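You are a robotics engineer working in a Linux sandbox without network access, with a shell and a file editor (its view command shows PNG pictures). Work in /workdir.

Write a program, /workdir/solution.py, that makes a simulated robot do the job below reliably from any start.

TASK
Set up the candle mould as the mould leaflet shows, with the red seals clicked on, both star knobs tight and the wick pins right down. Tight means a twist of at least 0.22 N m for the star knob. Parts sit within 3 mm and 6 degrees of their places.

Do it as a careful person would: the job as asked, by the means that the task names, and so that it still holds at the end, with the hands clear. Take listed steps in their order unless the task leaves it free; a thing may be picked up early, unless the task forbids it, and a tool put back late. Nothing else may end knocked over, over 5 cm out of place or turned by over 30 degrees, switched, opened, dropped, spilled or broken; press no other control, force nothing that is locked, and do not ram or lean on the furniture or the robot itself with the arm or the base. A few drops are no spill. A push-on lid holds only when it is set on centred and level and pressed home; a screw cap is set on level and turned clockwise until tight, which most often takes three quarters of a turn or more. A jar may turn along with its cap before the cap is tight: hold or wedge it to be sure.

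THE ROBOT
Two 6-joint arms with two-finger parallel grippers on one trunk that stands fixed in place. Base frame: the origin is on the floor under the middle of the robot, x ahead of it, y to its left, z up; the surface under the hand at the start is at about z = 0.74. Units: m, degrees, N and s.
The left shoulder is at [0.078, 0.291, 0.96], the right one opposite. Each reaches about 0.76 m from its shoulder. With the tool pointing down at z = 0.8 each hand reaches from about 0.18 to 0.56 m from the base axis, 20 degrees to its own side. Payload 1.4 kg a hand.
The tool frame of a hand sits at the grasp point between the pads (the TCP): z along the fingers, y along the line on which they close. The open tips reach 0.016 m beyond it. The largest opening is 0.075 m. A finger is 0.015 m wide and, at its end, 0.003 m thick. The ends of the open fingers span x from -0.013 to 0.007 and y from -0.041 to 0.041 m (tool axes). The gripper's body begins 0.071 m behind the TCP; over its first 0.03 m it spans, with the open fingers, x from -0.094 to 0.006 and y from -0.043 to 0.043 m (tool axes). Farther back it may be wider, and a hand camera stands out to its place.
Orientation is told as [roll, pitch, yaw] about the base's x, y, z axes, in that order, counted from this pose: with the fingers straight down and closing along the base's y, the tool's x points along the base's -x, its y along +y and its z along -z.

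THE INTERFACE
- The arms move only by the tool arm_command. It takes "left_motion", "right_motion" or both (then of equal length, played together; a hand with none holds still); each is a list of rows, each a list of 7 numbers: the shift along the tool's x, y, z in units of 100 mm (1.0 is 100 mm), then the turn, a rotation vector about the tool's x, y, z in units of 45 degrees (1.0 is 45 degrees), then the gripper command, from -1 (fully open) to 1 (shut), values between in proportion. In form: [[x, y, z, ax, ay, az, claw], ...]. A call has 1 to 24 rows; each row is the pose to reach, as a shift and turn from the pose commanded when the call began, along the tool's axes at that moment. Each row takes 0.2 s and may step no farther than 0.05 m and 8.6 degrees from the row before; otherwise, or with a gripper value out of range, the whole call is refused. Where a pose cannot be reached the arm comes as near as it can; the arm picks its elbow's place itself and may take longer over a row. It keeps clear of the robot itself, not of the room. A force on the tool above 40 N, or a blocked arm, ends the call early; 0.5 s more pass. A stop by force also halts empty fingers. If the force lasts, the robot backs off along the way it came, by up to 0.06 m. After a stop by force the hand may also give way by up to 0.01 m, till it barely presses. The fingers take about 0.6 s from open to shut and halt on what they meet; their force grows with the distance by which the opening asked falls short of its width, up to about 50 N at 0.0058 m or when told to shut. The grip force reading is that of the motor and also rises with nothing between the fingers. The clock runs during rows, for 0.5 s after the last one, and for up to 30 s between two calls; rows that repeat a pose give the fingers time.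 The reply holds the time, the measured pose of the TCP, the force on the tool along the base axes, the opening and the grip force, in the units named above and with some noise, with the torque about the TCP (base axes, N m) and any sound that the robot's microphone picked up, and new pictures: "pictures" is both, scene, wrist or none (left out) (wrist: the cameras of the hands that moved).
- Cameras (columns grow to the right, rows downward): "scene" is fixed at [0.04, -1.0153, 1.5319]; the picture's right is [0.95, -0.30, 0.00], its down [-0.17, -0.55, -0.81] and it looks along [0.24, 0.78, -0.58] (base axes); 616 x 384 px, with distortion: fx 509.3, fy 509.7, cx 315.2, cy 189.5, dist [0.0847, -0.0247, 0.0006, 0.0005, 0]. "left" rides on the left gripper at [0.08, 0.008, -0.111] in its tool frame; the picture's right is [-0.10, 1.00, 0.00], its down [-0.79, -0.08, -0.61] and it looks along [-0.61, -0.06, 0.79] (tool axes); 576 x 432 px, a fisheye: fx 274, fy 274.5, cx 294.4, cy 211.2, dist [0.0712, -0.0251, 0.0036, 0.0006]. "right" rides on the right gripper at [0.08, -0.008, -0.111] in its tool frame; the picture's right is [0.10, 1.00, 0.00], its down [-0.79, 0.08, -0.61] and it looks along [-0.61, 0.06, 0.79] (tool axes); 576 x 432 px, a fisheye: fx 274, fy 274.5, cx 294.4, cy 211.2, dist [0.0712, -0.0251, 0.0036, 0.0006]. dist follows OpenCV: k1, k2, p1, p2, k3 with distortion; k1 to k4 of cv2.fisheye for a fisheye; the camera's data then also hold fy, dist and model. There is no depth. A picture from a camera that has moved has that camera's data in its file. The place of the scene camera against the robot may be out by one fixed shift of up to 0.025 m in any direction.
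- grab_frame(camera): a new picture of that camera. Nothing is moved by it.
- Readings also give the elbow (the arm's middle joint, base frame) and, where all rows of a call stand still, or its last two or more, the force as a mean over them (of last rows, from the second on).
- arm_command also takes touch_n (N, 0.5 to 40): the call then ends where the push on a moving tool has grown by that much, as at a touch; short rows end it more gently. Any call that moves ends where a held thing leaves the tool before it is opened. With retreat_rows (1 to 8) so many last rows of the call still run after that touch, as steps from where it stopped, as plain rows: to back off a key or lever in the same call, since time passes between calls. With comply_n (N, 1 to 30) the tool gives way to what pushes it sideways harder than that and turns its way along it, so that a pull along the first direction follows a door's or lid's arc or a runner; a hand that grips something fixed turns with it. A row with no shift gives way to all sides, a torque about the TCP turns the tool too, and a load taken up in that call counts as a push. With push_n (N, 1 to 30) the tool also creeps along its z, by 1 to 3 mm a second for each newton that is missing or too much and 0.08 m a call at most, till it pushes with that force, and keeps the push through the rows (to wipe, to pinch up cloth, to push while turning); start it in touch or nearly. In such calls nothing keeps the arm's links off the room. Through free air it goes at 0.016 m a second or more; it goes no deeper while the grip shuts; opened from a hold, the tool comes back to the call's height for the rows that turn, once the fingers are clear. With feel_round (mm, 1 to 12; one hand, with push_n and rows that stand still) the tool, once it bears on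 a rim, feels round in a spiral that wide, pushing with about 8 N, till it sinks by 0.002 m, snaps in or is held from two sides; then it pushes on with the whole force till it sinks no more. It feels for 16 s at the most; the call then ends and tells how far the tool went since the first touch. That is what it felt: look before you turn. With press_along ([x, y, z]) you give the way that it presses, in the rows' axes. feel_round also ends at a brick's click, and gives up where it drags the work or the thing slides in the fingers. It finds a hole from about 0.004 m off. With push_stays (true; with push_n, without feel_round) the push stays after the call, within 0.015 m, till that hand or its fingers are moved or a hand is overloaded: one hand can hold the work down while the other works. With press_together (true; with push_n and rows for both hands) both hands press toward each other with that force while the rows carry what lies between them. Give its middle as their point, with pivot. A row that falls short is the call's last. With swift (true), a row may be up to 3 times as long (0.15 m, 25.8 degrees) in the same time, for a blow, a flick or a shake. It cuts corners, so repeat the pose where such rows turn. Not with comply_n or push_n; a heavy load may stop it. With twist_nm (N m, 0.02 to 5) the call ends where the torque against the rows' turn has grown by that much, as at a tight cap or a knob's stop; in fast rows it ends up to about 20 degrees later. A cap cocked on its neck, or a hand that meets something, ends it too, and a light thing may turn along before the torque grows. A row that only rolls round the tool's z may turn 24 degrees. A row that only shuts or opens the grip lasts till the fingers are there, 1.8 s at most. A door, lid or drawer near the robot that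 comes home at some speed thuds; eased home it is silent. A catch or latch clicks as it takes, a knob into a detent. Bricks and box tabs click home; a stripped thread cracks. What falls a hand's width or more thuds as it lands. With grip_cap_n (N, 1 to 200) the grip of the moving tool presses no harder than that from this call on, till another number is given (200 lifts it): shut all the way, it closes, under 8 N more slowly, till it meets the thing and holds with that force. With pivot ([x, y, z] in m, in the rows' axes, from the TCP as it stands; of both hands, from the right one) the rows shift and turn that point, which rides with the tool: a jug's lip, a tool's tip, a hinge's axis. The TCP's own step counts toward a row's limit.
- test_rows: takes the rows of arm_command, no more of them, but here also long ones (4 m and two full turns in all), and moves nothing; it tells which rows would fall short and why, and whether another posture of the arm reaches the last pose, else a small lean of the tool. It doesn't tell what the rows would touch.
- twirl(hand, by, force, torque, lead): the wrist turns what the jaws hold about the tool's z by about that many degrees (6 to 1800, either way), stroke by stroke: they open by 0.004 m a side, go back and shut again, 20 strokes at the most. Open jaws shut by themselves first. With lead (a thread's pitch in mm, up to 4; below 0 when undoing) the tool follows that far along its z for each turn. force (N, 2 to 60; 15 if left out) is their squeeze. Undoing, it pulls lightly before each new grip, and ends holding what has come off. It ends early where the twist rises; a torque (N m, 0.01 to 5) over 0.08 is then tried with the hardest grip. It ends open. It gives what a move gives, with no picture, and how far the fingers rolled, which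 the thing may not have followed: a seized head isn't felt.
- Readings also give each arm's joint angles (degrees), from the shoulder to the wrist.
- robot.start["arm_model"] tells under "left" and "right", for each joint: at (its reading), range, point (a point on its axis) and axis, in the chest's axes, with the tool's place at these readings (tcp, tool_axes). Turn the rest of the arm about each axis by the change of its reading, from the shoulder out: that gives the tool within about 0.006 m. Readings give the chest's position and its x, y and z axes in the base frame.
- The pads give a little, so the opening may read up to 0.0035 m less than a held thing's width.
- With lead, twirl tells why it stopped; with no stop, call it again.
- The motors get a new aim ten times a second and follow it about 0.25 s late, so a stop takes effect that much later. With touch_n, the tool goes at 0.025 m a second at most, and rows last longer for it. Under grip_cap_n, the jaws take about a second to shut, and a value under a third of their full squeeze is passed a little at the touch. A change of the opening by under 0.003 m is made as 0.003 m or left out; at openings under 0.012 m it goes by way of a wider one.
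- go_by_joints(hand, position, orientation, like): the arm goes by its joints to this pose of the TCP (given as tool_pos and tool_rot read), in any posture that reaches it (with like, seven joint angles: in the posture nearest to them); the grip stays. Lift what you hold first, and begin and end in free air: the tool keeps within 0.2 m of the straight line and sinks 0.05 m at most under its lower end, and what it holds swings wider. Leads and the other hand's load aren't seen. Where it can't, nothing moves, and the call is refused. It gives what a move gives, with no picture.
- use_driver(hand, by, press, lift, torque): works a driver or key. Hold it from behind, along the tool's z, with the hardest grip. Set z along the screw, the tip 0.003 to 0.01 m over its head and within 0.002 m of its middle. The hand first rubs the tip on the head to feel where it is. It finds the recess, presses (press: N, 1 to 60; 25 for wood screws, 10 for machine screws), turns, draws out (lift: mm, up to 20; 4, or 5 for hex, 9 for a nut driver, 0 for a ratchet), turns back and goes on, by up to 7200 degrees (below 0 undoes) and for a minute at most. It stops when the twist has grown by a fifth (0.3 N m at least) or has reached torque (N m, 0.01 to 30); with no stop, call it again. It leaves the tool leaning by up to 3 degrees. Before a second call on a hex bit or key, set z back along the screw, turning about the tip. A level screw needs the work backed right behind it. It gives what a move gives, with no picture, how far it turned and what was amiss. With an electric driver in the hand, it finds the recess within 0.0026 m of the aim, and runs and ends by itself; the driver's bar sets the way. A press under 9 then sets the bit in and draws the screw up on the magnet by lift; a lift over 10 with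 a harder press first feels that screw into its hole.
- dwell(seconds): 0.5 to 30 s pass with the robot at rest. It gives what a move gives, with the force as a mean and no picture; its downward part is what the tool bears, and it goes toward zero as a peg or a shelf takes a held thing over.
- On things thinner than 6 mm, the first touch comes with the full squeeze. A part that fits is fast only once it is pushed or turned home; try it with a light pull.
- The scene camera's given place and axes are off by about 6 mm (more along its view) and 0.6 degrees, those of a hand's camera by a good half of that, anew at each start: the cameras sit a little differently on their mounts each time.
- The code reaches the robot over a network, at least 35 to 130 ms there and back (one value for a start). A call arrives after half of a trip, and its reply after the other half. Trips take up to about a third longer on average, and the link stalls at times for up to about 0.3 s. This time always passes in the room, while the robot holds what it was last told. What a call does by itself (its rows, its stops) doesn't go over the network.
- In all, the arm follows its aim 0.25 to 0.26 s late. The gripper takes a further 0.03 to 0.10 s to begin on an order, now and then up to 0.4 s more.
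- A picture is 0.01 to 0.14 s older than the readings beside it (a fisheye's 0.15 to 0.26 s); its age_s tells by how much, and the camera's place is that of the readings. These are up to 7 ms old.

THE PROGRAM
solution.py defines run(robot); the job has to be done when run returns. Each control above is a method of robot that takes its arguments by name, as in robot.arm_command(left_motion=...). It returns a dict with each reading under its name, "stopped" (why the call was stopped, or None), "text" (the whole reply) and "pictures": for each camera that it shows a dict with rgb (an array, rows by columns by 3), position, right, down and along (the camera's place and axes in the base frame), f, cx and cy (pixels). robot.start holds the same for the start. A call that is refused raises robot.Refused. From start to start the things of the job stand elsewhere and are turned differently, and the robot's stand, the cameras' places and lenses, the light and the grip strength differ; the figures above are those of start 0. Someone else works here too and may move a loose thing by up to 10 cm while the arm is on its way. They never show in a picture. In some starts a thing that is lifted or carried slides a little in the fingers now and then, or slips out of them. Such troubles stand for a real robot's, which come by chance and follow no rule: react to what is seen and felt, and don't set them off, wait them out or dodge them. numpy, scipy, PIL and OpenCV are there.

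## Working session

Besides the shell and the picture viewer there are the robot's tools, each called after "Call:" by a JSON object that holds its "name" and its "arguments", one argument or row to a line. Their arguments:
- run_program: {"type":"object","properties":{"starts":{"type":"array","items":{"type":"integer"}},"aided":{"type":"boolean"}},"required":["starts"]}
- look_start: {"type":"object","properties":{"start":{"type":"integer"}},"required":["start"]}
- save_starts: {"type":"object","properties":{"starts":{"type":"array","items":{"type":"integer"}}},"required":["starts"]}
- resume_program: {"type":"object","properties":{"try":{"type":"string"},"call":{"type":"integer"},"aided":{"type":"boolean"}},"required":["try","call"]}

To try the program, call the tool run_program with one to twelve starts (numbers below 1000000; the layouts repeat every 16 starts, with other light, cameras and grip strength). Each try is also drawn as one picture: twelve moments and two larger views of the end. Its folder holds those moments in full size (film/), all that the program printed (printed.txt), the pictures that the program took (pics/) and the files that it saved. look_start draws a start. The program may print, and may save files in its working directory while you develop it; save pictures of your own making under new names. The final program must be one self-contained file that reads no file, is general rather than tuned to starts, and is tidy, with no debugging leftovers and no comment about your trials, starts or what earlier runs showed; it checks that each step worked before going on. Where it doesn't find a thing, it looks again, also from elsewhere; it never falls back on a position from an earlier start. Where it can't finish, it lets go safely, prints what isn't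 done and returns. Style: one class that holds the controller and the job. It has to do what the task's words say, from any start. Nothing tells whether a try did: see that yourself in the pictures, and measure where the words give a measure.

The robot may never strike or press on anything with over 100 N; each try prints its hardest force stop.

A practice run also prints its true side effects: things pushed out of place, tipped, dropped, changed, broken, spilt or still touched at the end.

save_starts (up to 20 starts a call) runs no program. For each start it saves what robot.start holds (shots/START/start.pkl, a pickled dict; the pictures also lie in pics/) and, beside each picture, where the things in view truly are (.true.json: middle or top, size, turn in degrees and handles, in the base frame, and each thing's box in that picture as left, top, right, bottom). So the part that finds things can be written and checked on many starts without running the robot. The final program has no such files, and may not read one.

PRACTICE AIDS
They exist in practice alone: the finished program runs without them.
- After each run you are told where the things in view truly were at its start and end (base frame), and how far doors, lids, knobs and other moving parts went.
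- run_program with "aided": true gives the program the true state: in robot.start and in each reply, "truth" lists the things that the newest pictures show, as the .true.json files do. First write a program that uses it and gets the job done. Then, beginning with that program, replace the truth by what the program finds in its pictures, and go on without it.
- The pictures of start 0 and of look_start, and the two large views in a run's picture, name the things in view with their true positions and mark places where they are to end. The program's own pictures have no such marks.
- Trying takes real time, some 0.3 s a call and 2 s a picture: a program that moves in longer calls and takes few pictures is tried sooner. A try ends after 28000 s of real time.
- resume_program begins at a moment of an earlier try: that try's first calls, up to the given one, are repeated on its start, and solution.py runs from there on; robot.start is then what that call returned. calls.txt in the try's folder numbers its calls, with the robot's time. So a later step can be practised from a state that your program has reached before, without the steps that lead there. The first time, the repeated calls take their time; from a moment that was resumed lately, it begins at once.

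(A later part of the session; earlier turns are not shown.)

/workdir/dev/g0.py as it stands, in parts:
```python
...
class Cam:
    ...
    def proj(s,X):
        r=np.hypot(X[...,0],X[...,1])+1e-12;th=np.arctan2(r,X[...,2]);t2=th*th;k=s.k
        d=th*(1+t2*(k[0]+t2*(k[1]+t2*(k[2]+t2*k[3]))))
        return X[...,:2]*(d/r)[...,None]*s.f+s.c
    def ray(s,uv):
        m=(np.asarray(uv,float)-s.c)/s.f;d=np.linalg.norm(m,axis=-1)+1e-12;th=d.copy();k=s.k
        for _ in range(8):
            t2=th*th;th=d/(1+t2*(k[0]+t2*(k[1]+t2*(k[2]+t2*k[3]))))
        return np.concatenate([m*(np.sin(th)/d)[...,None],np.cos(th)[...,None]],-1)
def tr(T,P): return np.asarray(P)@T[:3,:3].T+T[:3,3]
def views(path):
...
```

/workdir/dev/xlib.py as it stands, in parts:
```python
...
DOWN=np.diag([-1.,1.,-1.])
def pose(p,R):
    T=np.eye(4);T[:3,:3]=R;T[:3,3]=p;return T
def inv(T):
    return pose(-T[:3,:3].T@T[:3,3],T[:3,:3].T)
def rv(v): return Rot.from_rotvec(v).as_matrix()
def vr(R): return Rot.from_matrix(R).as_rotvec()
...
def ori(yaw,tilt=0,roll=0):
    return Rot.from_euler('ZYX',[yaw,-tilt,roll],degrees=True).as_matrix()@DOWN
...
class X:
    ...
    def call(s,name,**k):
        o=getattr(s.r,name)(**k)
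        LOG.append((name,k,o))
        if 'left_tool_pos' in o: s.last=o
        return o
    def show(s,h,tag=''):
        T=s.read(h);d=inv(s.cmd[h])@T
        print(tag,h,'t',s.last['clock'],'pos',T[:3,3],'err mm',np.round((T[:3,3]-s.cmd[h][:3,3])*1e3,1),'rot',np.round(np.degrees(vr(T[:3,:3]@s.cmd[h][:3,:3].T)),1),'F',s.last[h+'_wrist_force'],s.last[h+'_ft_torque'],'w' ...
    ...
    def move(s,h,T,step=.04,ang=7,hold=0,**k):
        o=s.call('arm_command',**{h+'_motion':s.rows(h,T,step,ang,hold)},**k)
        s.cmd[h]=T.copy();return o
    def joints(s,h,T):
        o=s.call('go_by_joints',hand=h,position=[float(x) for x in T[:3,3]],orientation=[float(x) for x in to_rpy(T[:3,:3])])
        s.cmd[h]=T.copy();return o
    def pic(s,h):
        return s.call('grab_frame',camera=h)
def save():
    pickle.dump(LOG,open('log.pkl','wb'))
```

View /workdir/v/a.png

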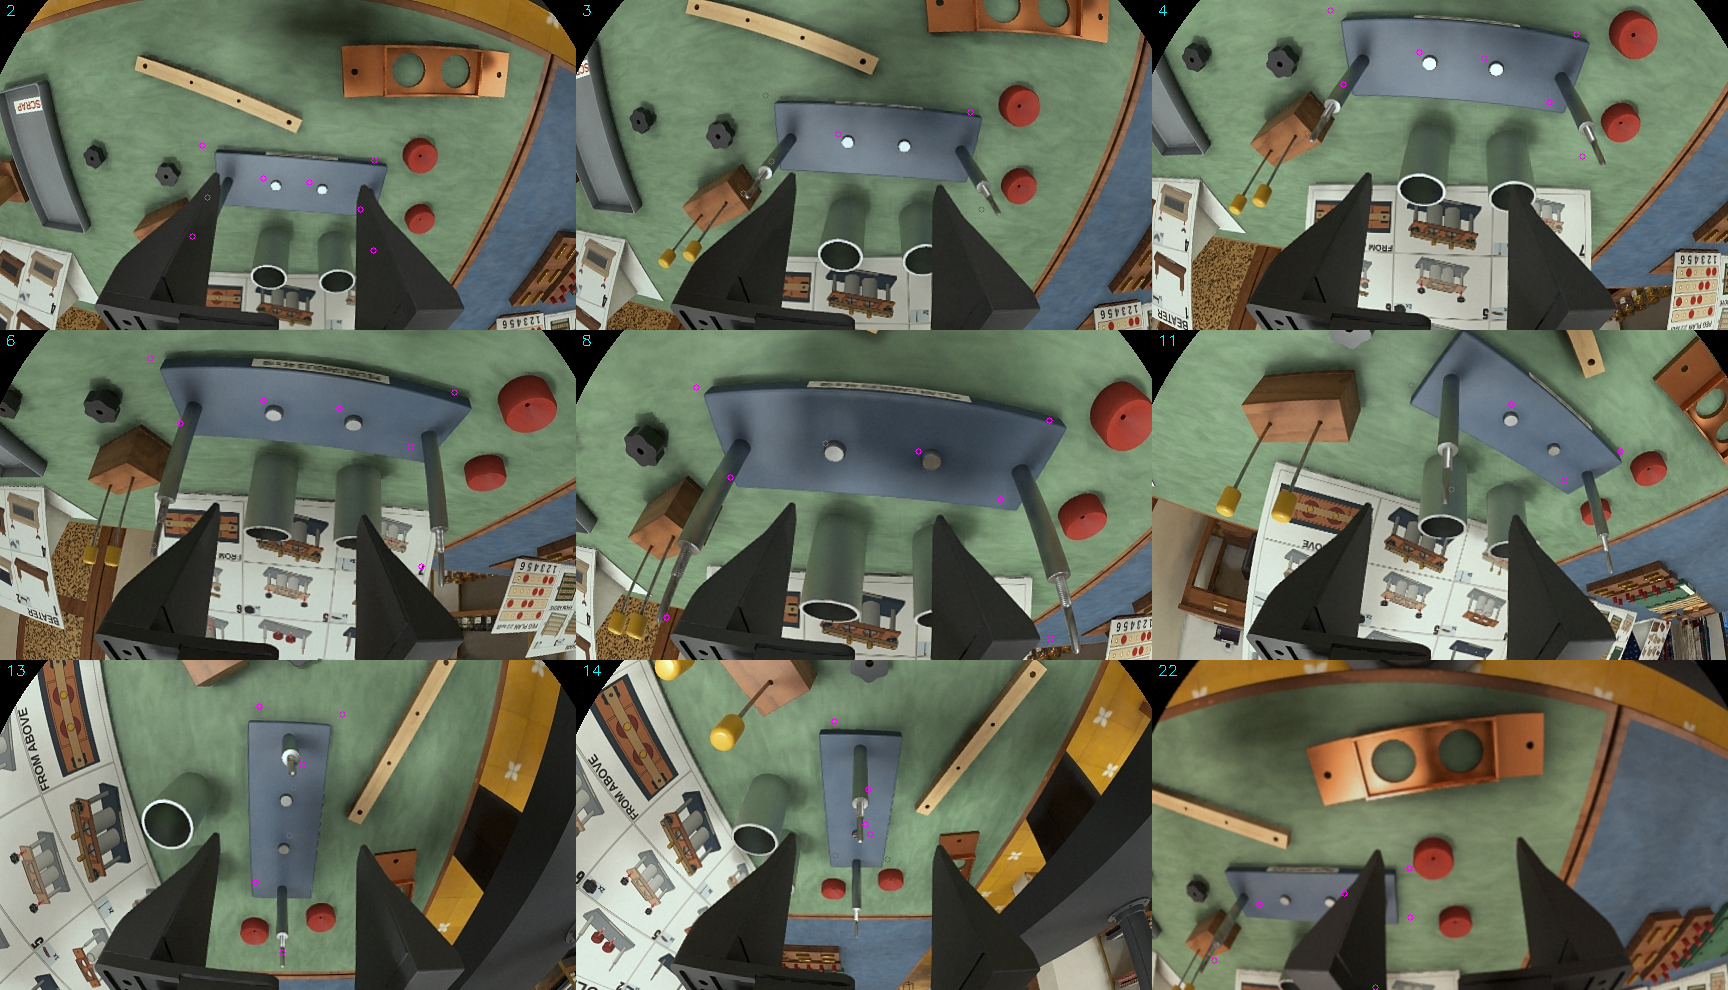

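View /workdir/v/b.png

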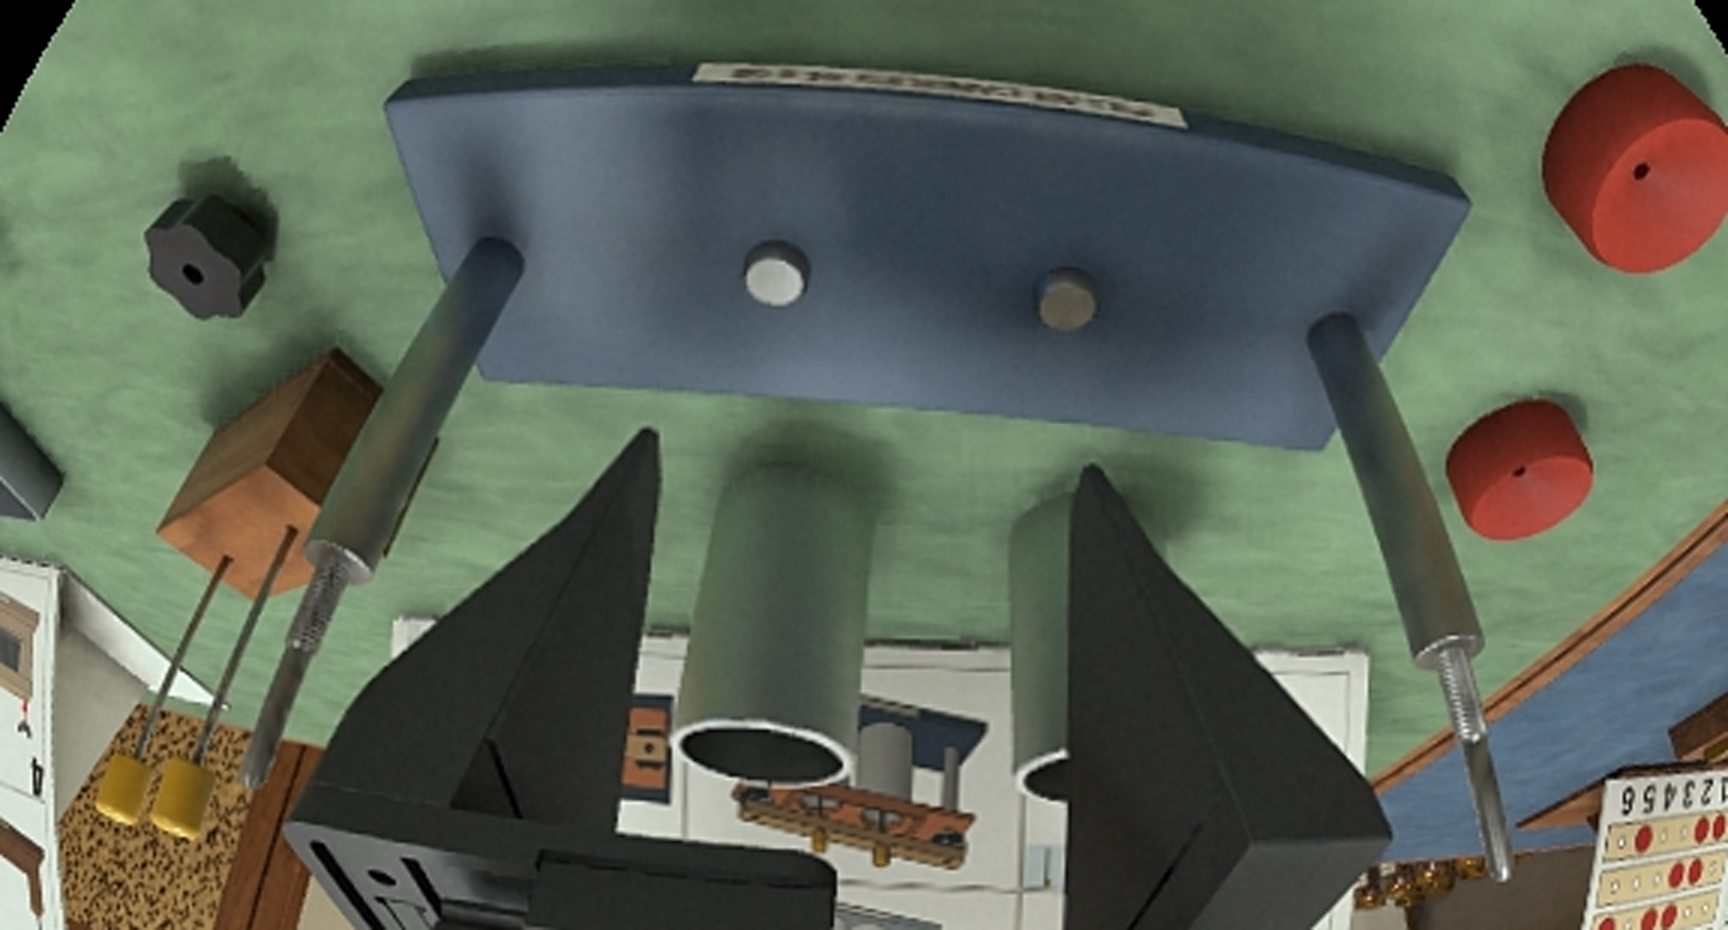

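```bash
cd /workdir; cat > dev/g1.py <<'E'
from g0 import *
from scipy.optimize import least_squares
class Sh:
    def __init__(s,eye): s.eye=eye;s.P=[];s.T=[];s.tag=[];s.sol=[]
    def add(s,P,T,tag):
        P=np.atleast_2d(P);s.P.append(P);s.T.append(np.broadcast_to(T,P.shape));s.tag+= [tag]*len(P)
    def line(s,a,b,n,tag=''):
        a=np.array(a,float);b=np.array(b,float);t=(np.arange(n)+.5)/n;s.add(a+t[:,None]*(b-a),(b-a)/np.linalg.norm(b-a),tag)
    def circle(s,x,y,z,r,n,tag=''):
        a=(np.arange(n)+.5)*2*np.pi/n;s.add(np.c_[x+r*np.cos(a),y+r*np.sin(a),0*a+z],np.c_[-np.sin(a),np.cos(a),0*a],tag)
    def sides(s,x,y,z0,z1,r0,r1,n,tag=''):
        d=s.eye[:2]-[x,y];L=np.linalg.norm(d);a0=np.arctan2(d[1],d[0])
        k=(r1-r0)/(z1-z0);re=r0+k*(s.eye[2]-z0)
        c=np.arccos(np.clip(re/L,-1,1))
        for sg in(1,-1):
            u=np.array([np.cos(a0+sg*c),np.sin(a0+sg*c)])
            p,q=[*(u*r0+[x,y]),z0],[*(u*r1+[x,y]),z1]
            s.line(*((p,q) if sg>0 else (q,p)),n,tag)
    def rect(s,x,y,z,hx,hy,nx,ny,tag=''):
        c=[[x-hx,y-hy,z],[x+hx,y-hy,z],[x+hx,y+hy,z],[x-hx,y+hy,z]]
        for i in range(4): s.line(c[i],c[(i+1)%4],ny if i%2 else nx,tag)
    def box(s,x,y,z0,z1,hx,hy): s.sol.append(('b',x,y,z0,z1,hx,hy))
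    def cyl(s,x,y,z0,z1,r): s.sol.append(('c',x,y,z0,z1,r,r))
    def done(s):
        s.P=np.vstack(s.P);s.T=np.vstack(s.T);s.tag=np.array(s.tag);return s
def hidden(P,eye,sol,m=.0003):
    D=eye-P;D=np.where(np.abs(D)<1e-9,1e-9,D);out=np.zeros(len(P),bool)
    for k,x,y,z0,z1,a,b in sol:
        t=np.sort(np.c_[z0+m-P[:,2],z1-m-P[:,2]]/D[:,2:],1);lo,hi=np.maximum(t[:,0],0),np.minimum(t[:,1],1)
        Q=P[:,:2]-[x,y]
        if k=='b':
            for i,h in enumerate((a-m,b-m)):
                t=np.sort(np.c_[-h-Q[:,i],h-Q[:,i]]/D[:,i:i+1],1);lo=np.maximum(lo,t[:,0]);hi=np.minimum(hi,t[:,1])
        else:
            A=(D[:,:2]**2).sum(1);B=(Q*D[:,:2]).sum(1);C=(Q*Q).sum(1)-(a-m)**2;q=B*B-A*C;r=np.sqrt(np.maximum(q,0))
            lo=np.maximum(lo,(-B-r)/A);hi=np.where(q>0,np.minimum(hi,(-B+r)/A),-1)
        out|=hi>lo
    return out
def gmask(v):
    if hasattr(v,'gm'): return v.gm
    m=np.zeros(v.rgb.shape[:2],np.uint8)
    P=np.array([[0,432],[80,300],[120,230],[180,180],[218,160],[228,175],[214,300],[290,305],[348,330],[350,175],[368,172],[420,230],[475,300],[576,432]])
    if v.h=='left': P=np.c_[586-P[:,0],P[:,1]]
    cv2.fillPoly(m,[P.astype(np.int32)],1)
    yy,xx=np.mgrid[:432,:576];m[np.hypot(xx-v.c[0],yy-v.c[1])>300]=1
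    m[:4]=m[-4:]=1;m[:,:4]=m[:,-4:]=1
    v.gm=m;v.lin=cv2.GaussianBlur((v.rgb/255.).astype(np.float32)**2.2,(0,0),.6);return m
def match(v,M,sh,R):
    m=gmask(v);u=v.proj(tr(M,sh.P));t=v.proj(tr(M,sh.P+1e-4*sh.T))-u;t/=np.linalg.norm(t,axis=1)[:,None]+1e-12;n=np.c_[t[:,1],-t[:,0]]
    ui=np.clip(np.round(u).astype(int),0,[575,431]);ok=(m[ui[:,1],ui[:,0]]==0)&~hidden(sh.P,sh.eye,sh.sol)
    s=np.arange(-R-1,R+1.01,.25);pr=0
    for o in(-1,0,1):
        g=(u[:,None]+s[None,:,None]*n[:,None]+o*t[:,None]).astype(np.float32);pr=pr+cv2.remap(v.lin,g[...,0],g[...,1],cv2.INTER_CUBIC)/3
    G=np.linalg.norm(pr[:,4:]-pr[:,:-4],axis=2)/np.sqrt(np.abs(pr).mean((1,2))+.01)[:,None];s=s[2:-2]
    pk=np.zeros_like(G,bool);pk[:,1:-1]=(G[:,1:-1]>=G[:,2:])&(G[:,1:-1]>G[:,:-2])
    W=G*pk*np.exp(-.5*(s/(R*.7))**2);j=np.clip(W.argmax(1),1,len(s)-2);i=np.arange(len(j))
    a,b,c=G[i,j-1],G[i,j],G[i,j+1];d=s[j]+.25*np.clip(.5*(a-c)/(a-2*b+c-1e-9),-1,1)
    w=np.clip(W[i,j]/.06,0,1)*ok*(W[i,j]>.015)
    return u+d[:,None]*n,n,w,u,ok
def dT(x): return pose(x[:3],rv(x[3:6]))
def coarse(v,M,sh,R=30):
    m=gmask(v);g=np.sqrt(v.lin);gx=cv2.Sobel(g,cv2.CV_32F,1,0)/8;gy=cv2.Sobel(g,cv2.CV_32F,0,1)/8
    u=v.proj(tr(M,sh.P));t=v.proj(tr(M,sh.P+1e-4*sh.T))-u;t/=np.linalg.norm(t,axis=1)[:,None]+1e-12
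    ok=~hidden(sh.P,sh.eye,sh.sol);S=np.zeros((2*R+1,2*R+1));gx[m>0]=0;gy[m>0]=0
    for p,q in zip(u[ok],t[ok]):
        if not(0<p[0]<576 and 0<p[1]<432): continue
        a=cv2.getRectSubPix(gx,(2*R+1,2*R+1),tuple(p));b=cv2.getRectSubPix(gy,(2*R+1,2*R+1),tuple(p))
        S+=np.clip(np.linalg.norm(a*q[1]-b*q[0],axis=2)-np.linalg.norm(a*q[0]+b*q[1],axis=2),0,.03)
    S=cv2.GaussianBlur(S,(0,0),1.5);j,i=np.unravel_index(S.argmax(),S.shape);c=u[ok].mean(0)
    a=v.ray(c);b=v.ray(c+[i-R,j-R]);return pose([0,0,0],rv(np.cross(a,b)))@M
def bundle(V,Ms,model,dims,free,Rs=(6,4,3,2,1.5,1.5),posefree=True):
    for R in Rs:
        C=[match(v,M,model(inv(M)[:3,3],dims),R) for v,M in zip(V,Ms)]
        def res(k,x,dd):
            M=Ms[k]@dT(x);sh=model(inv(M)[:3,3],dd);q,n,w,_,_=C[k];return ((V[k].proj(tr(M,sh.P))-q)*n).sum(1)
        for it in range(3):
            nv=len(V);N=6*nv+len(free);H=np.zeros((N,N));g=np.zeros(N);rr=[]
            for k in range(nv):
                r=res(k,np.zeros(6),dims);J=[(res(k,np.eye(6)[i]*1e-6,dims)-r)/1e-6 for i in range(6)]+[(res(k,np.zeros(6),{**dims,f:dims[f]+1e-6})-r)/1e-6 for f in free]
                J=np.array(J).T;w=C[k][2]/(1+(r/(R*.25))**2);ix=np.r_[6*k:6*k+6,6*nv:N];H[np.ix_(ix,ix)]+=J.T@(J*w[:,None]);g[ix]+=J.T@(w*r);rr.append(np.median(np.abs(r[C[k][2]>0])))
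            H+=np.diag(np.r_[np.tile([1e4]*3+[1e2]*3,nv)*(1 if posefree else 1e12),[1e5]*len(free)]);x=-np.linalg.solve(H,g)
            Ms=[M@dT(x[6*k:6*k+6]) for k,M in enumerate(Ms)];dims={**dims,**{f:dims[f]+x[6*nv+i] for i,f in enumerate(free)}}
    return Ms,dims,rr
def draw(v,M,sh,s=3,box=None):
    u=v.proj(tr(M,sh.P));ok=~hidden(sh.P,sh.eye,sh.sol);im=cv2.resize(cv2.cvtColor(v.rgb,cv2.COLOR_RGB2BGR),None,fx=s,fy=s,interpolation=cv2.INTER_CUBIC)
    for p in u[ok]: cv2.circle(im,tuple(np.round((p+.5)*s-.5).astype(int)),1,(255,0,255),-1)
    if box is not None: im=im[box[1]*s:box[3]*s,box[0]*s:box[2]*s]
    return im
BD=dict(hx=.04,hy=.11,h=.012,sy=.03,sr=.006,sh=.016,py=.09,r1=.006,z1=.093,r2=.003,z2=.11,r3=.0022,z3=.133)
def base(eye,d):
    s=Sh(eye);s.rect(0,0,d['h'],d['hx'],d['hy'],20,50,'top');s.box(0,0,0,d['h'],d['hx'],d['hy'])
    s.rect(0,0,0,d['hx'],d['hy'],10,25,'foot')
    for g in(-1,1):
        s.circle(0,g*d['sy'],d['sh'],d['sr'],20);s.circle(0,g*d['sy'],d['h'],d['sr'],20);s.cyl(0,g*d['sy'],0,d['sh'],d['sr'])
        y=g*d['py'];s.sides(0,y,d['h'],d['z1'],d['r1'],d['r1'],20);s.cyl(0,y,0,d['z1'],d['r1']);s.circle(0,y,d['z1'],d['r1'],16);s.circle(0,y,d['h'],d['r1'],12)
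        s.sides(0,y,d['z1'],d['z2'],d['r2'],d['r2'],6);s.cyl(0,y,0,d['z2'],d['r2'])
        s.sides(0,y,d['z2'],d['z3']-.004,d['r3'],d['r3'],8);s.cyl(0,y,0,d['z3']-.004,d['r3'])
    return s.done()
E
cat > dev/m1.py <<'E'
from g1 import *
V=views('runs/003_start0/log.pkl');B=pose([.435,-.075,.74],np.eye(3))
ids=[2,3,4,5,6,7,8,9,10,11,12,13,14,15,16,19,20]
V=[V[i] for i in ids]
Ms=[inv(v.T)@B for v in V];Ms=[coarse(v,M,base(inv(M)[:3,3],BD)) for v,M in zip(V,Ms)]
Ms,d,rr=bundle(V,Ms,base,BD,[],Rs=(8,6,4,3))
Ms,d,rr=bundle(V,Ms,base,BD,['hx','h','sy','sr','sh','py','r1','z1','r2','r3'],Rs=(5,4,3,2,1.5,1.5))
print({k:round(float(x)*1e3,2) for k,x in d.items()});print(np.round(rr,2))
for i,v,M in zip(ids,V,Ms):
    Tc=B@inv(M);tool=Tc@inv(v.T)@v.tool
    print(i,v.q,'cam',np.round((Tc[:3,3]-v.T[:3,3])*1e3,1),'tcp',np.round((tool[:3,3]-v.tool[:3,3])*1e3,1),'rot',np.round(np.degrees(vr(Tc[:3,:3]@v.T[:3,:3].T)),2))
pickle.dump((ids,Ms,d),open('dev/m1.pkl','wb'))
cv2.imwrite('v/a.png',np.vstack([draw(V[k],Ms[k],base(inv(Ms[k])[:3,3],d),3,b) for k,b in[(6,(40,30,560,340)),(2,(40,0,560,180))]]))
E
python3 dev/m1.py
```

```text
{'hx': 39.64, 'hy': 110.0, 'h': 13.21, 'sy': 30.13, 'sr': 5.71, 'sh': 18.49, 'py': 93.53, 'r1': 6.46, 'z1': 94.65, 'r2': 1.76, 'z2': 110.0, 'r3': 2.24, 'z3': 133.0}
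[0.23 0.17 0.39 0.46 0.43 0.17 0.43 0.41 0.24 0.18 0.24 0.41 0.3  0.17 0.17 0.09 0.3 ]
2 [35.5 25.4  0.  80.1 74.6 89.8 35.4] cam [-6.4  4.6 -6. ] tcp [-5.7 -3.5 -5.8] rot [-2.79 -0.28 -1.94]
3 [30.3 40.4  0.  63.1 76.1 89.8 30.7] cam [ 7.6  2.9 -0.8] tcp [ 2.8 -3.8 -4.4] rot [-2.2   2.5  -1.74]
4 [ 31.9  29.9   0.   79.8  53.7 100.   30.9] cam [-0.2 -7.1 -5.4] tcp [ -1.6 -10.5  -7.6] rot [-0.35  1.13 -1.52]
5 [ 36.7  18.2   0.  107.6  20.8 112.6  30.2] cam [-3.1  4.9 -8.2] tcp [-3.  -4.1 -8.5] rot [-2.22  0.1  -3.34]
6 [ 40.1  15.5   0.  118.9  13.3 114.3  32.7] cam [ 5.1  3.6 17.8] tcp [ 1.  -6.5  4.1] rot [-3.6   5.99 -3.29]
7 [ 41.7  18.4   0.  120.5  17.2 109.7  37.2] cam [ 8.2 -0.9 -2.6] tcp [ 6.  -6.9 -7.9] rot [-2.02  2.39 -1.84]
8 [ 32.1  36.3   0.   93.8  32.4 100.6  30.8] cam [-2.9  5.8  7.8] tcp [-6.1  1.9  3.1] rot [-1.8   2.34 -0.73]
9 [ 32.2  30.1   0.   79.7  53.1 100.6  30.6] cam [-2.8 -5.8 -6.6] tcp [-3.2 -9.7 -7.5] rot [-0.71  0.45 -1.53]
10 [20.8 20.7  0.  93.2 47.8 97.1 19.9] cam [6.2 3.2 1.3] tcp [ 1.6 -2.7 -5.3] rot [-1.56  3.4  -1.91]
11 [ 18.5  13.6   0.  110.2  27.1  84.6 -10. ] cam [1.2 4.2 0.6] tcp [-0.6 -0.6 -7.5] rot [-1.42  3.64 -1.84]
12 [ 25.4  31.8   0.   76.5  63.2  84.  -33.9] cam [0.5 1.2 3.7] tcp [-2.1 -4.3 -2.3] rot [-2.43  3.21 -1.9 ]
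13 [ 29.6  37.2   0.   68.6  74.   89.4 -60.1] cam [-2.1 -1.7  3.1] tcp [-3.  -6.5 -0.2] rot [-2.62  1.76 -1.84]
14 [ 12.9  24.5   0.   87.1  64.   70.8 -76.2] cam [-6.7 -1.9  0.1] tcp [-6.5 -3.9 -2.8] rot [-1.7   2.47 -1.86]
15 [ 6.8 24.   0.  92.7 53.3 91.   6.4] cam [5.4 5.7 3.1] tcp [-0.3  1.3 -2.7] rot [-0.96  3.4  -1.65]
16 [-11.2  34.9   0.   93.4  51.3  90.1 -10.8] cam [7.5 5.6 2.6] tcp [ 1.1  3.2 -1.9] rot [-0.03  3.34 -1.7 ]
19 [  5.2  13.5   0.  111.9  19.4  92.7   3.9] cam [4.7 4.8 0.6] tcp [ 1.7  0.7 -7.8] rot [-0.09  3.76 -1.79]
20 [ 18.2  19.5   0.  109.5  50.5  90.3  38. ] cam [ 9.7  9.1 20. ] tcp [-1.8 -2.5 15.4] rot [-3.91  5.12 -3.03]
```

View /workdir/v/a.png

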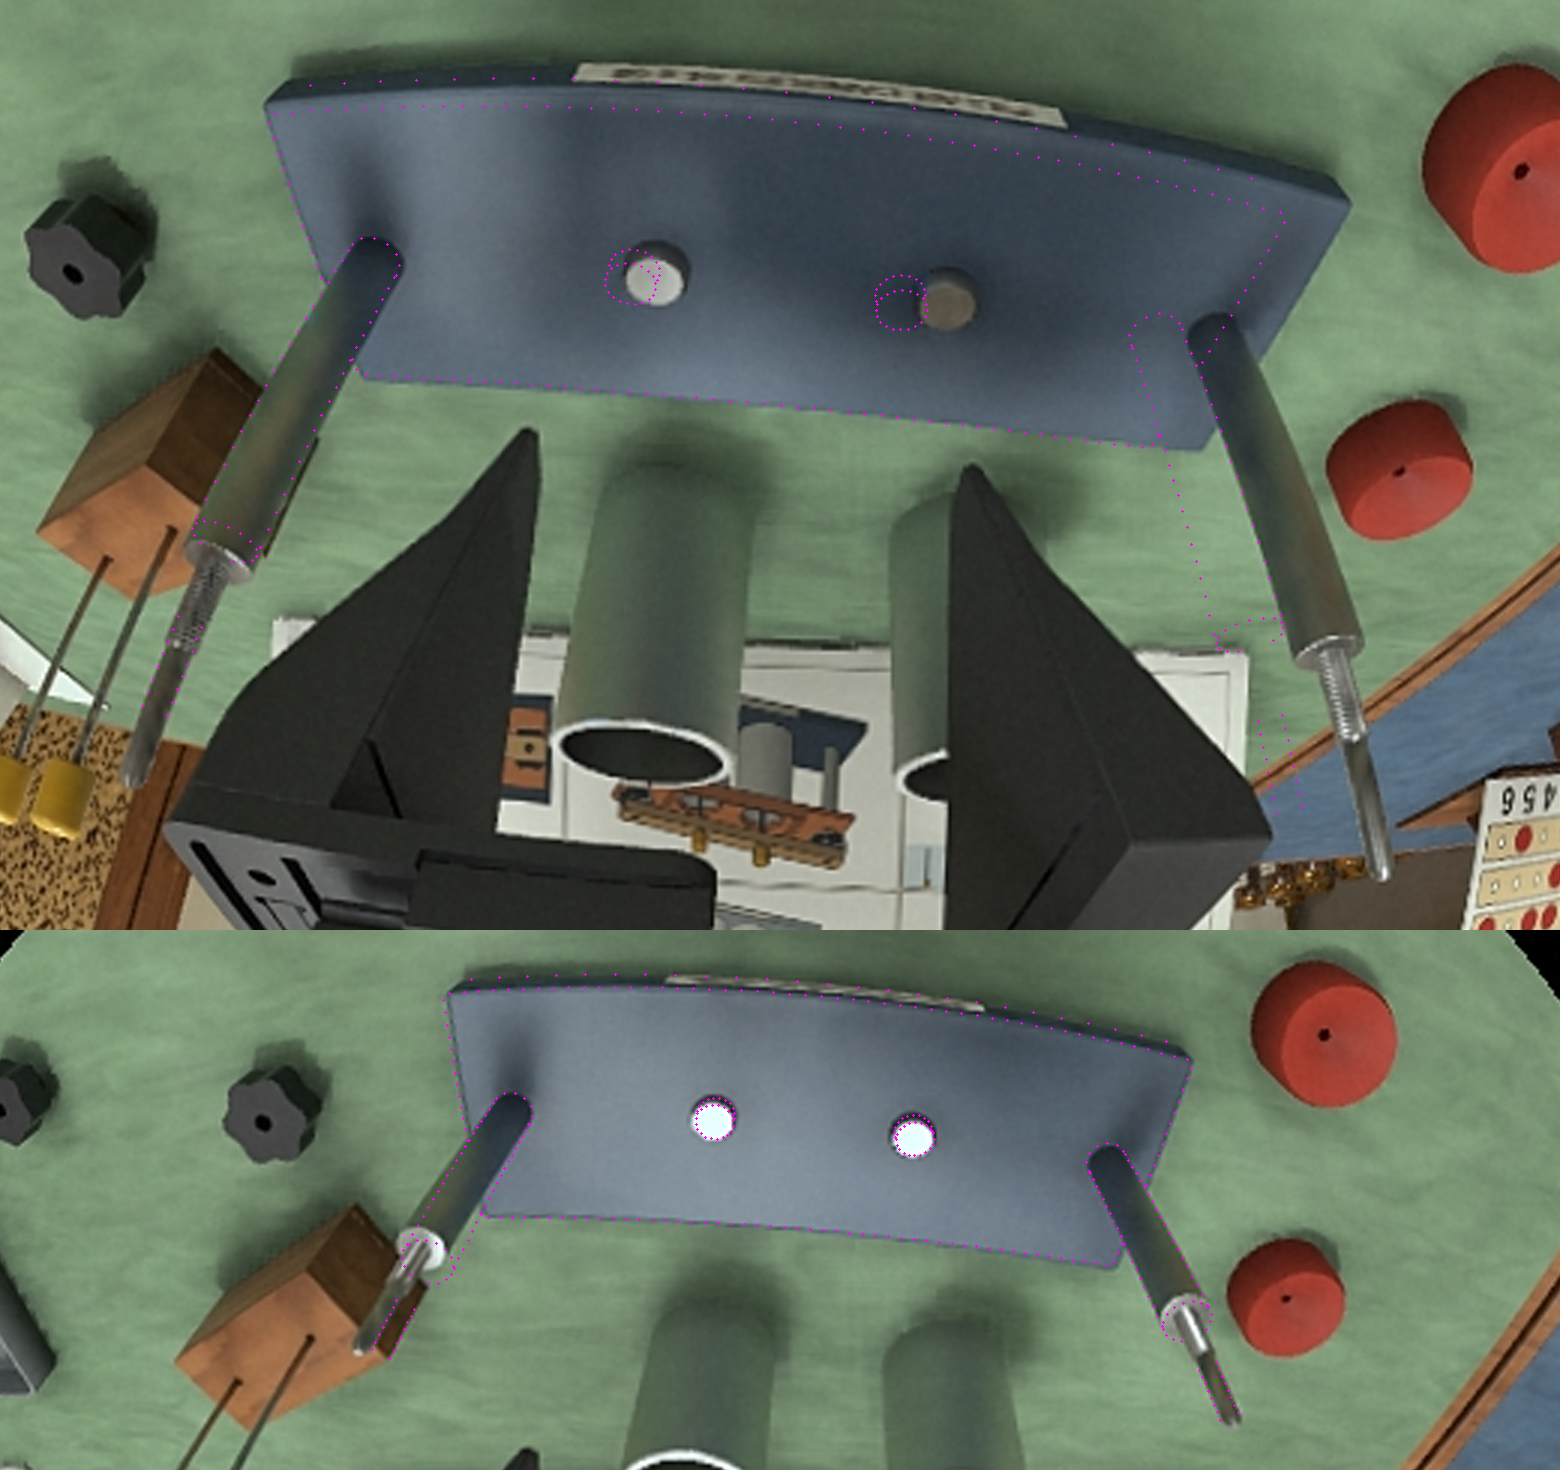

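```bash
cd /workdir; cat > dev/m2.py <<'E'
from g1 import *
V=views('runs/003_start0/log.pkl');B=pose([.435,-.075,.74],np.eye(3))
v=V[8]
px=np.array([(386,101),(1470,204),(483,379),(1320,449),(775,281),(1067,305),(338,562),(1449,651),(252,787),(1499,881),(298,647),(1470,737),(410,77),(1452,175)],float)
px=(px+.5)/3-.5+[0,30]
def f(x):
    h,sy,sh,py,z1,z2=x[6:]
    P=[[-.04,-.11,h],[-.04,.11,h],[.04,-.11,h],[.04,.11,h],[0,-sy,sh],[0,sy,sh],[0,-py,z1],[0,py,z1],[0,-py,.133],[0,py,.133],[0,-py,z2],[0,py,z2],[-.04,-.11,0],[-.04,.11,0]]
    return (v.proj(tr(inv(v.T)@B@dT(x),P))-px).ravel()
r=least_squares(f,[0]*6+[.012,.03,.016,.09,.093,.11]);print(r.x,np.round(r.fun,1))
E0=inv(v.T)@B@dT(r.x)@inv(B)@v.T   # camera-frame correction
d={**BD,**dict(zip(['h','sy','sh','py','z1','z2'],r.x[6:]))}
ids=[2,3,4,5,6,7,8,9,10,11,12,13,14,15,16,19]
V=[V[i] for i in ids]
Ms=[E0@inv(v.T)@B for v in V];Ms=[coarse(v,M,base(inv(M)[:3,3],d),10) for v,M in zip(V,Ms)]
Ms,d,rr=bundle(V,Ms,base,d,[],Rs=(6,4,3))
Ms,d,rr=bundle(V,Ms,base,d,['hx','h','sy','sr','sh','py','r1','z1','r2','r3'],Rs=(3,2,1.5,1.5))
print({k:round(float(x)*1e3,2) for k,x in d.items()});print(np.round(rr,2))
for i,v,M in zip(ids,V,Ms):
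    Tc=B@inv(M);tool=Tc@inv(v.T)@v.tool
    print(i,v.q,'cam',np.round((Tc[:3,3]-v.T[:3,3])*1e3,1),'tcp',np.round((tool[:3,3]-v.tool[:3,3])*1e3,1),'rot',np.round(np.degrees(vr(Tc[:3,:3]@v.T[:3,:3].T)),2))
pickle.dump((ids,Ms,d),open('dev/m1.pkl','wb'))
cv2.imwrite('v/a.png',np.vstack([draw(V[k],Ms[k],base(inv(Ms[k])[:3,3],d),3,b) for k,b in[(6,(40,30,560,340)),(2,(40,0,560,180))]]))
E
python3 dev/m2.py
```

```text
[ 0.      0.0076  0.0069  0.0335 -0.0337  0.0312  0.0116  0.0303  0.0171  0.095   0.0927  0.1089] [-0.6  0.2  0.4 -0.2  1.5 -0.2 -1.   0.4  0.  -0.4 -0.   0.4 -0.2 -0.3 -0.4  0.2 -0.7  0.5  0.4 -0.1  1.1 -0.1  0.2  0.5  0.1 -0.5 -0.9 -0.6]
{'hx': 39.56, 'hy': 110.0, 'h': 11.63, 'sy': 30.09, 'sr': 5.72, 'sh': 17.1, 'py': 93.4, 'r1': 6.45, 'z1': 92.51, 'r2': 2.99, 'z2': 108.92, 'r3': 2.2, 'z3': 133.0}
[0.19 0.23 0.2  0.12 0.18 0.17 0.17 0.17 0.27 0.24 0.27 0.42 0.51 0.23 0.18 0.25]
2 [35.5 25.4  0.  80.1 74.6 89.8 35.4] cam [-5.8  3.2 -7.8] tcp [-5.2 -4.4 -7.7] rot [-2.6  -0.26 -1.83]
3 [30.3 40.4  0.  63.1 76.1 89.8 30.7] cam [ 7.   2.5 -3. ] tcp [ 2.6 -4.  -6.3] rot [-2.12  2.31 -1.71]
4 [ 31.9  29.9   0.   79.8  53.7 100.   30.9] cam [ 7.   0.7 -3.7] tcp [ 3.1 -5.7 -9.2] rot [-1.87  2.82 -1.98]
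5 [ 36.7  18.2   0.  107.6  20.8 112.6  30.2] cam [ 7.5 -0.4 -4.9] tcp [  5.8  -5.6 -11.6] rot [-1.61  2.88 -1.81]
6 [ 40.1  15.5   0.  118.9  13.3 114.3  32.7] cam [ 7.5 -1.5 -4.8] tcp [  5.9  -6.  -11. ] rot [-1.7   2.63 -1.51]
7 [ 41.7  18.4   0.  120.5  17.2 109.7  37.2] cam [ 8.4 -0.9 -4.2] tcp [ 6.1 -6.9 -9.5] rot [-2.02  2.38 -1.84]
8 [ 32.1  36.3   0.   93.8  32.4 100.6  30.8] cam [ 7.6  1.  -2.9] tcp [ 3.9 -5.1 -8.4] rot [-1.89  2.78 -1.82]
9 [ 32.2  30.1   0.   79.7  53.1 100.6  30.6] cam [ 7.   0.5 -3.7] tcp [ 3.2 -5.9 -9.3] rot [-1.91  2.8  -1.92]
10 [20.8 20.7  0.  93.2 47.8 97.1 19.9] cam [ 6.3  2.8 -1.5] tcp [ 1.8 -2.7 -7.9] rot [-1.42  3.28 -1.83]
11 [ 18.5  13.6   0.  110.2  27.1  84.6 -10. ] cam [ 1.5  4.2 -1.9] tcp [-0.3 -0.4 -9.8] rot [-1.32  3.6  -1.8 ]
12 [ 25.4  31.8   0.   76.5  63.2  84.  -33.9] cam [2.3 5.  6.4] tcp [-1.  -2.1 -1.1] rot [-3.37  3.56 -1.87]
13 [ 29.6  37.2   0.   68.6  74.   89.4 -60.1] cam [10.7 -0.2 -2.1] tcp [ 5.1 -5.3 -5.1] rot [-2.53  2.15  1.02]
14 [ 12.9  24.5   0.   87.1  64.   70.8 -76.2] cam [-7.5  3.8  9.7] tcp [-3.2 -1.1  2.6] rot [-3.55 -1.63 -1.05]
15 [ 6.8 24.   0.  92.7 53.3 91.   6.4] cam [5.4 5.6 0.5] tcp [-0.2  1.5 -5.2] rot [-0.86  3.35 -1.63]
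16 [-11.2  34.9   0.   93.4  51.3  90.1 -10.8] cam [ 7.9  5.8 -0.8] tcp [ 1.6  4.  -5.1] rot [ 0.17  3.24 -1.63]
19 [  5.2  13.5   0.  111.9  19.4  92.7   3.9] cam [ 7.7 11.2  5.4] tcp [ 2.8  3.2 -7.5] rot [-2.67  5.77 -2.57]
```

```bash
cd /workdir; cat >> dev/xlib.py <<'E'
def ik(h,T):
    s=1 if h=='left' else -1
    M=T[:3,:3]@DOWN;W=T[:3,3]+M@[.044,0,.1663]-[.06,.3*s,.96]
    az=np.arctan2(W[1],W[0]);a,b,c=Rot.from_matrix(rv([0,0,-az])@M).as_euler('YXZ')
    r=np.hypot(W[0],W[1])+.074*np.sin(a)-.02;z=W[2]+.074*np.cos(a)
    L1,L2=.264,np.hypot(.245,.06);D=np.hypot(r,z)
    if D>L1+L2-.003: return None
    e=np.arccos((D*D-L1*L1-L2*L2)/(2*L1*L2));q2=np.arctan2(r,z)-np.arctan2(L2*np.sin(e),L1+L2*np.cos(e));q3=e+np.arctan2(.06,.245)
    q=np.degrees([-s*az,q2,q3,a+np.pi-q2-q3,np.pi/2+s*b,s*c])
    if (q<[-145,-85,5,-85,5,-114]).any() or (q>[170,115,150,86,175,114]).any(): return None
    return q
def truth(robot,name):
    return [t for t in robot.start['truth'] if t['name']==name]
E
cat > dev/e2.py <<'E'
def run(robot):
    x=X(robot);rng=np.random.default_rng(int(robot.start['left_tool_pos'][0]*1e4))
    B=np.array(truth(robot,'mould base')[0]['centre'])
    park={'left':pose([.25,.3,.98],ori(0,10)),'right':pose([.25,-.42,.98],ori(0,10))}
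    try:
        for h in park: x.joints(h,park[h])
        for h in ('right','left'):
            n=0
            while n<18:
                az=np.degrees(np.arctan2(B[1]-(.3 if h=='left' else -.3),B[0]-.06))
                R=ori(az+rng.uniform(-100,100),rng.uniform(-5,35),rng.uniform(-15,15))
                p=np.array([B[0]+rng.uniform(-.12,.08),B[1]+rng.uniform(-.15,.15),rng.uniform(.92,.99)])
                T=pose(p,R);q=ik(h,T)
                if q is None or p[0]>.53: continue
                C=inv(T)@np.array([[B[0],B[1]+y,.75,1] for y in(-.1,.1)]).T;C=C[:3].T-[.08,0,-.111]
                up=np.degrees(np.arctan2(-C[:,0],C[:,2]));side=np.degrees(np.arcsin(C[:,1]/np.linalg.norm(C,axis=1)))
                if up.min()<0 or up.max()>38 or abs(side).max()>42: continue
                x.joints(h,T);x.call('dwell',seconds=.5);x.pic(h);n+=1
                if n<3: print(q,x.last[h+'_joint angles'])
            x.joints(h,pose([.33,.1 if h=='left' else -.3,.93],ori(0,0)))
            for g in (-.4,.2,.6,1,-1):
                x.grip[h]=g;x.move(h,x.cmd[h],hold=4,pictures='wrist');x.show(h)
            x.joints(h,park[h])
        if robot.start['left_tool_pos'][0]==.295:
            x.joints('left',pose([.33,.03,1.02],ori(-90,50)))
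            for yaw in (0,45,90,125,-45,-75):
                x.joints('right',pose([.33,-.13,.93],ori(yaw,0)));x.call('dwell',seconds=.5);x.pic('left')
    finally: save()
E
cat dev/xlib.py dev/e2.py > solution.py
```

```text
(no output)
```

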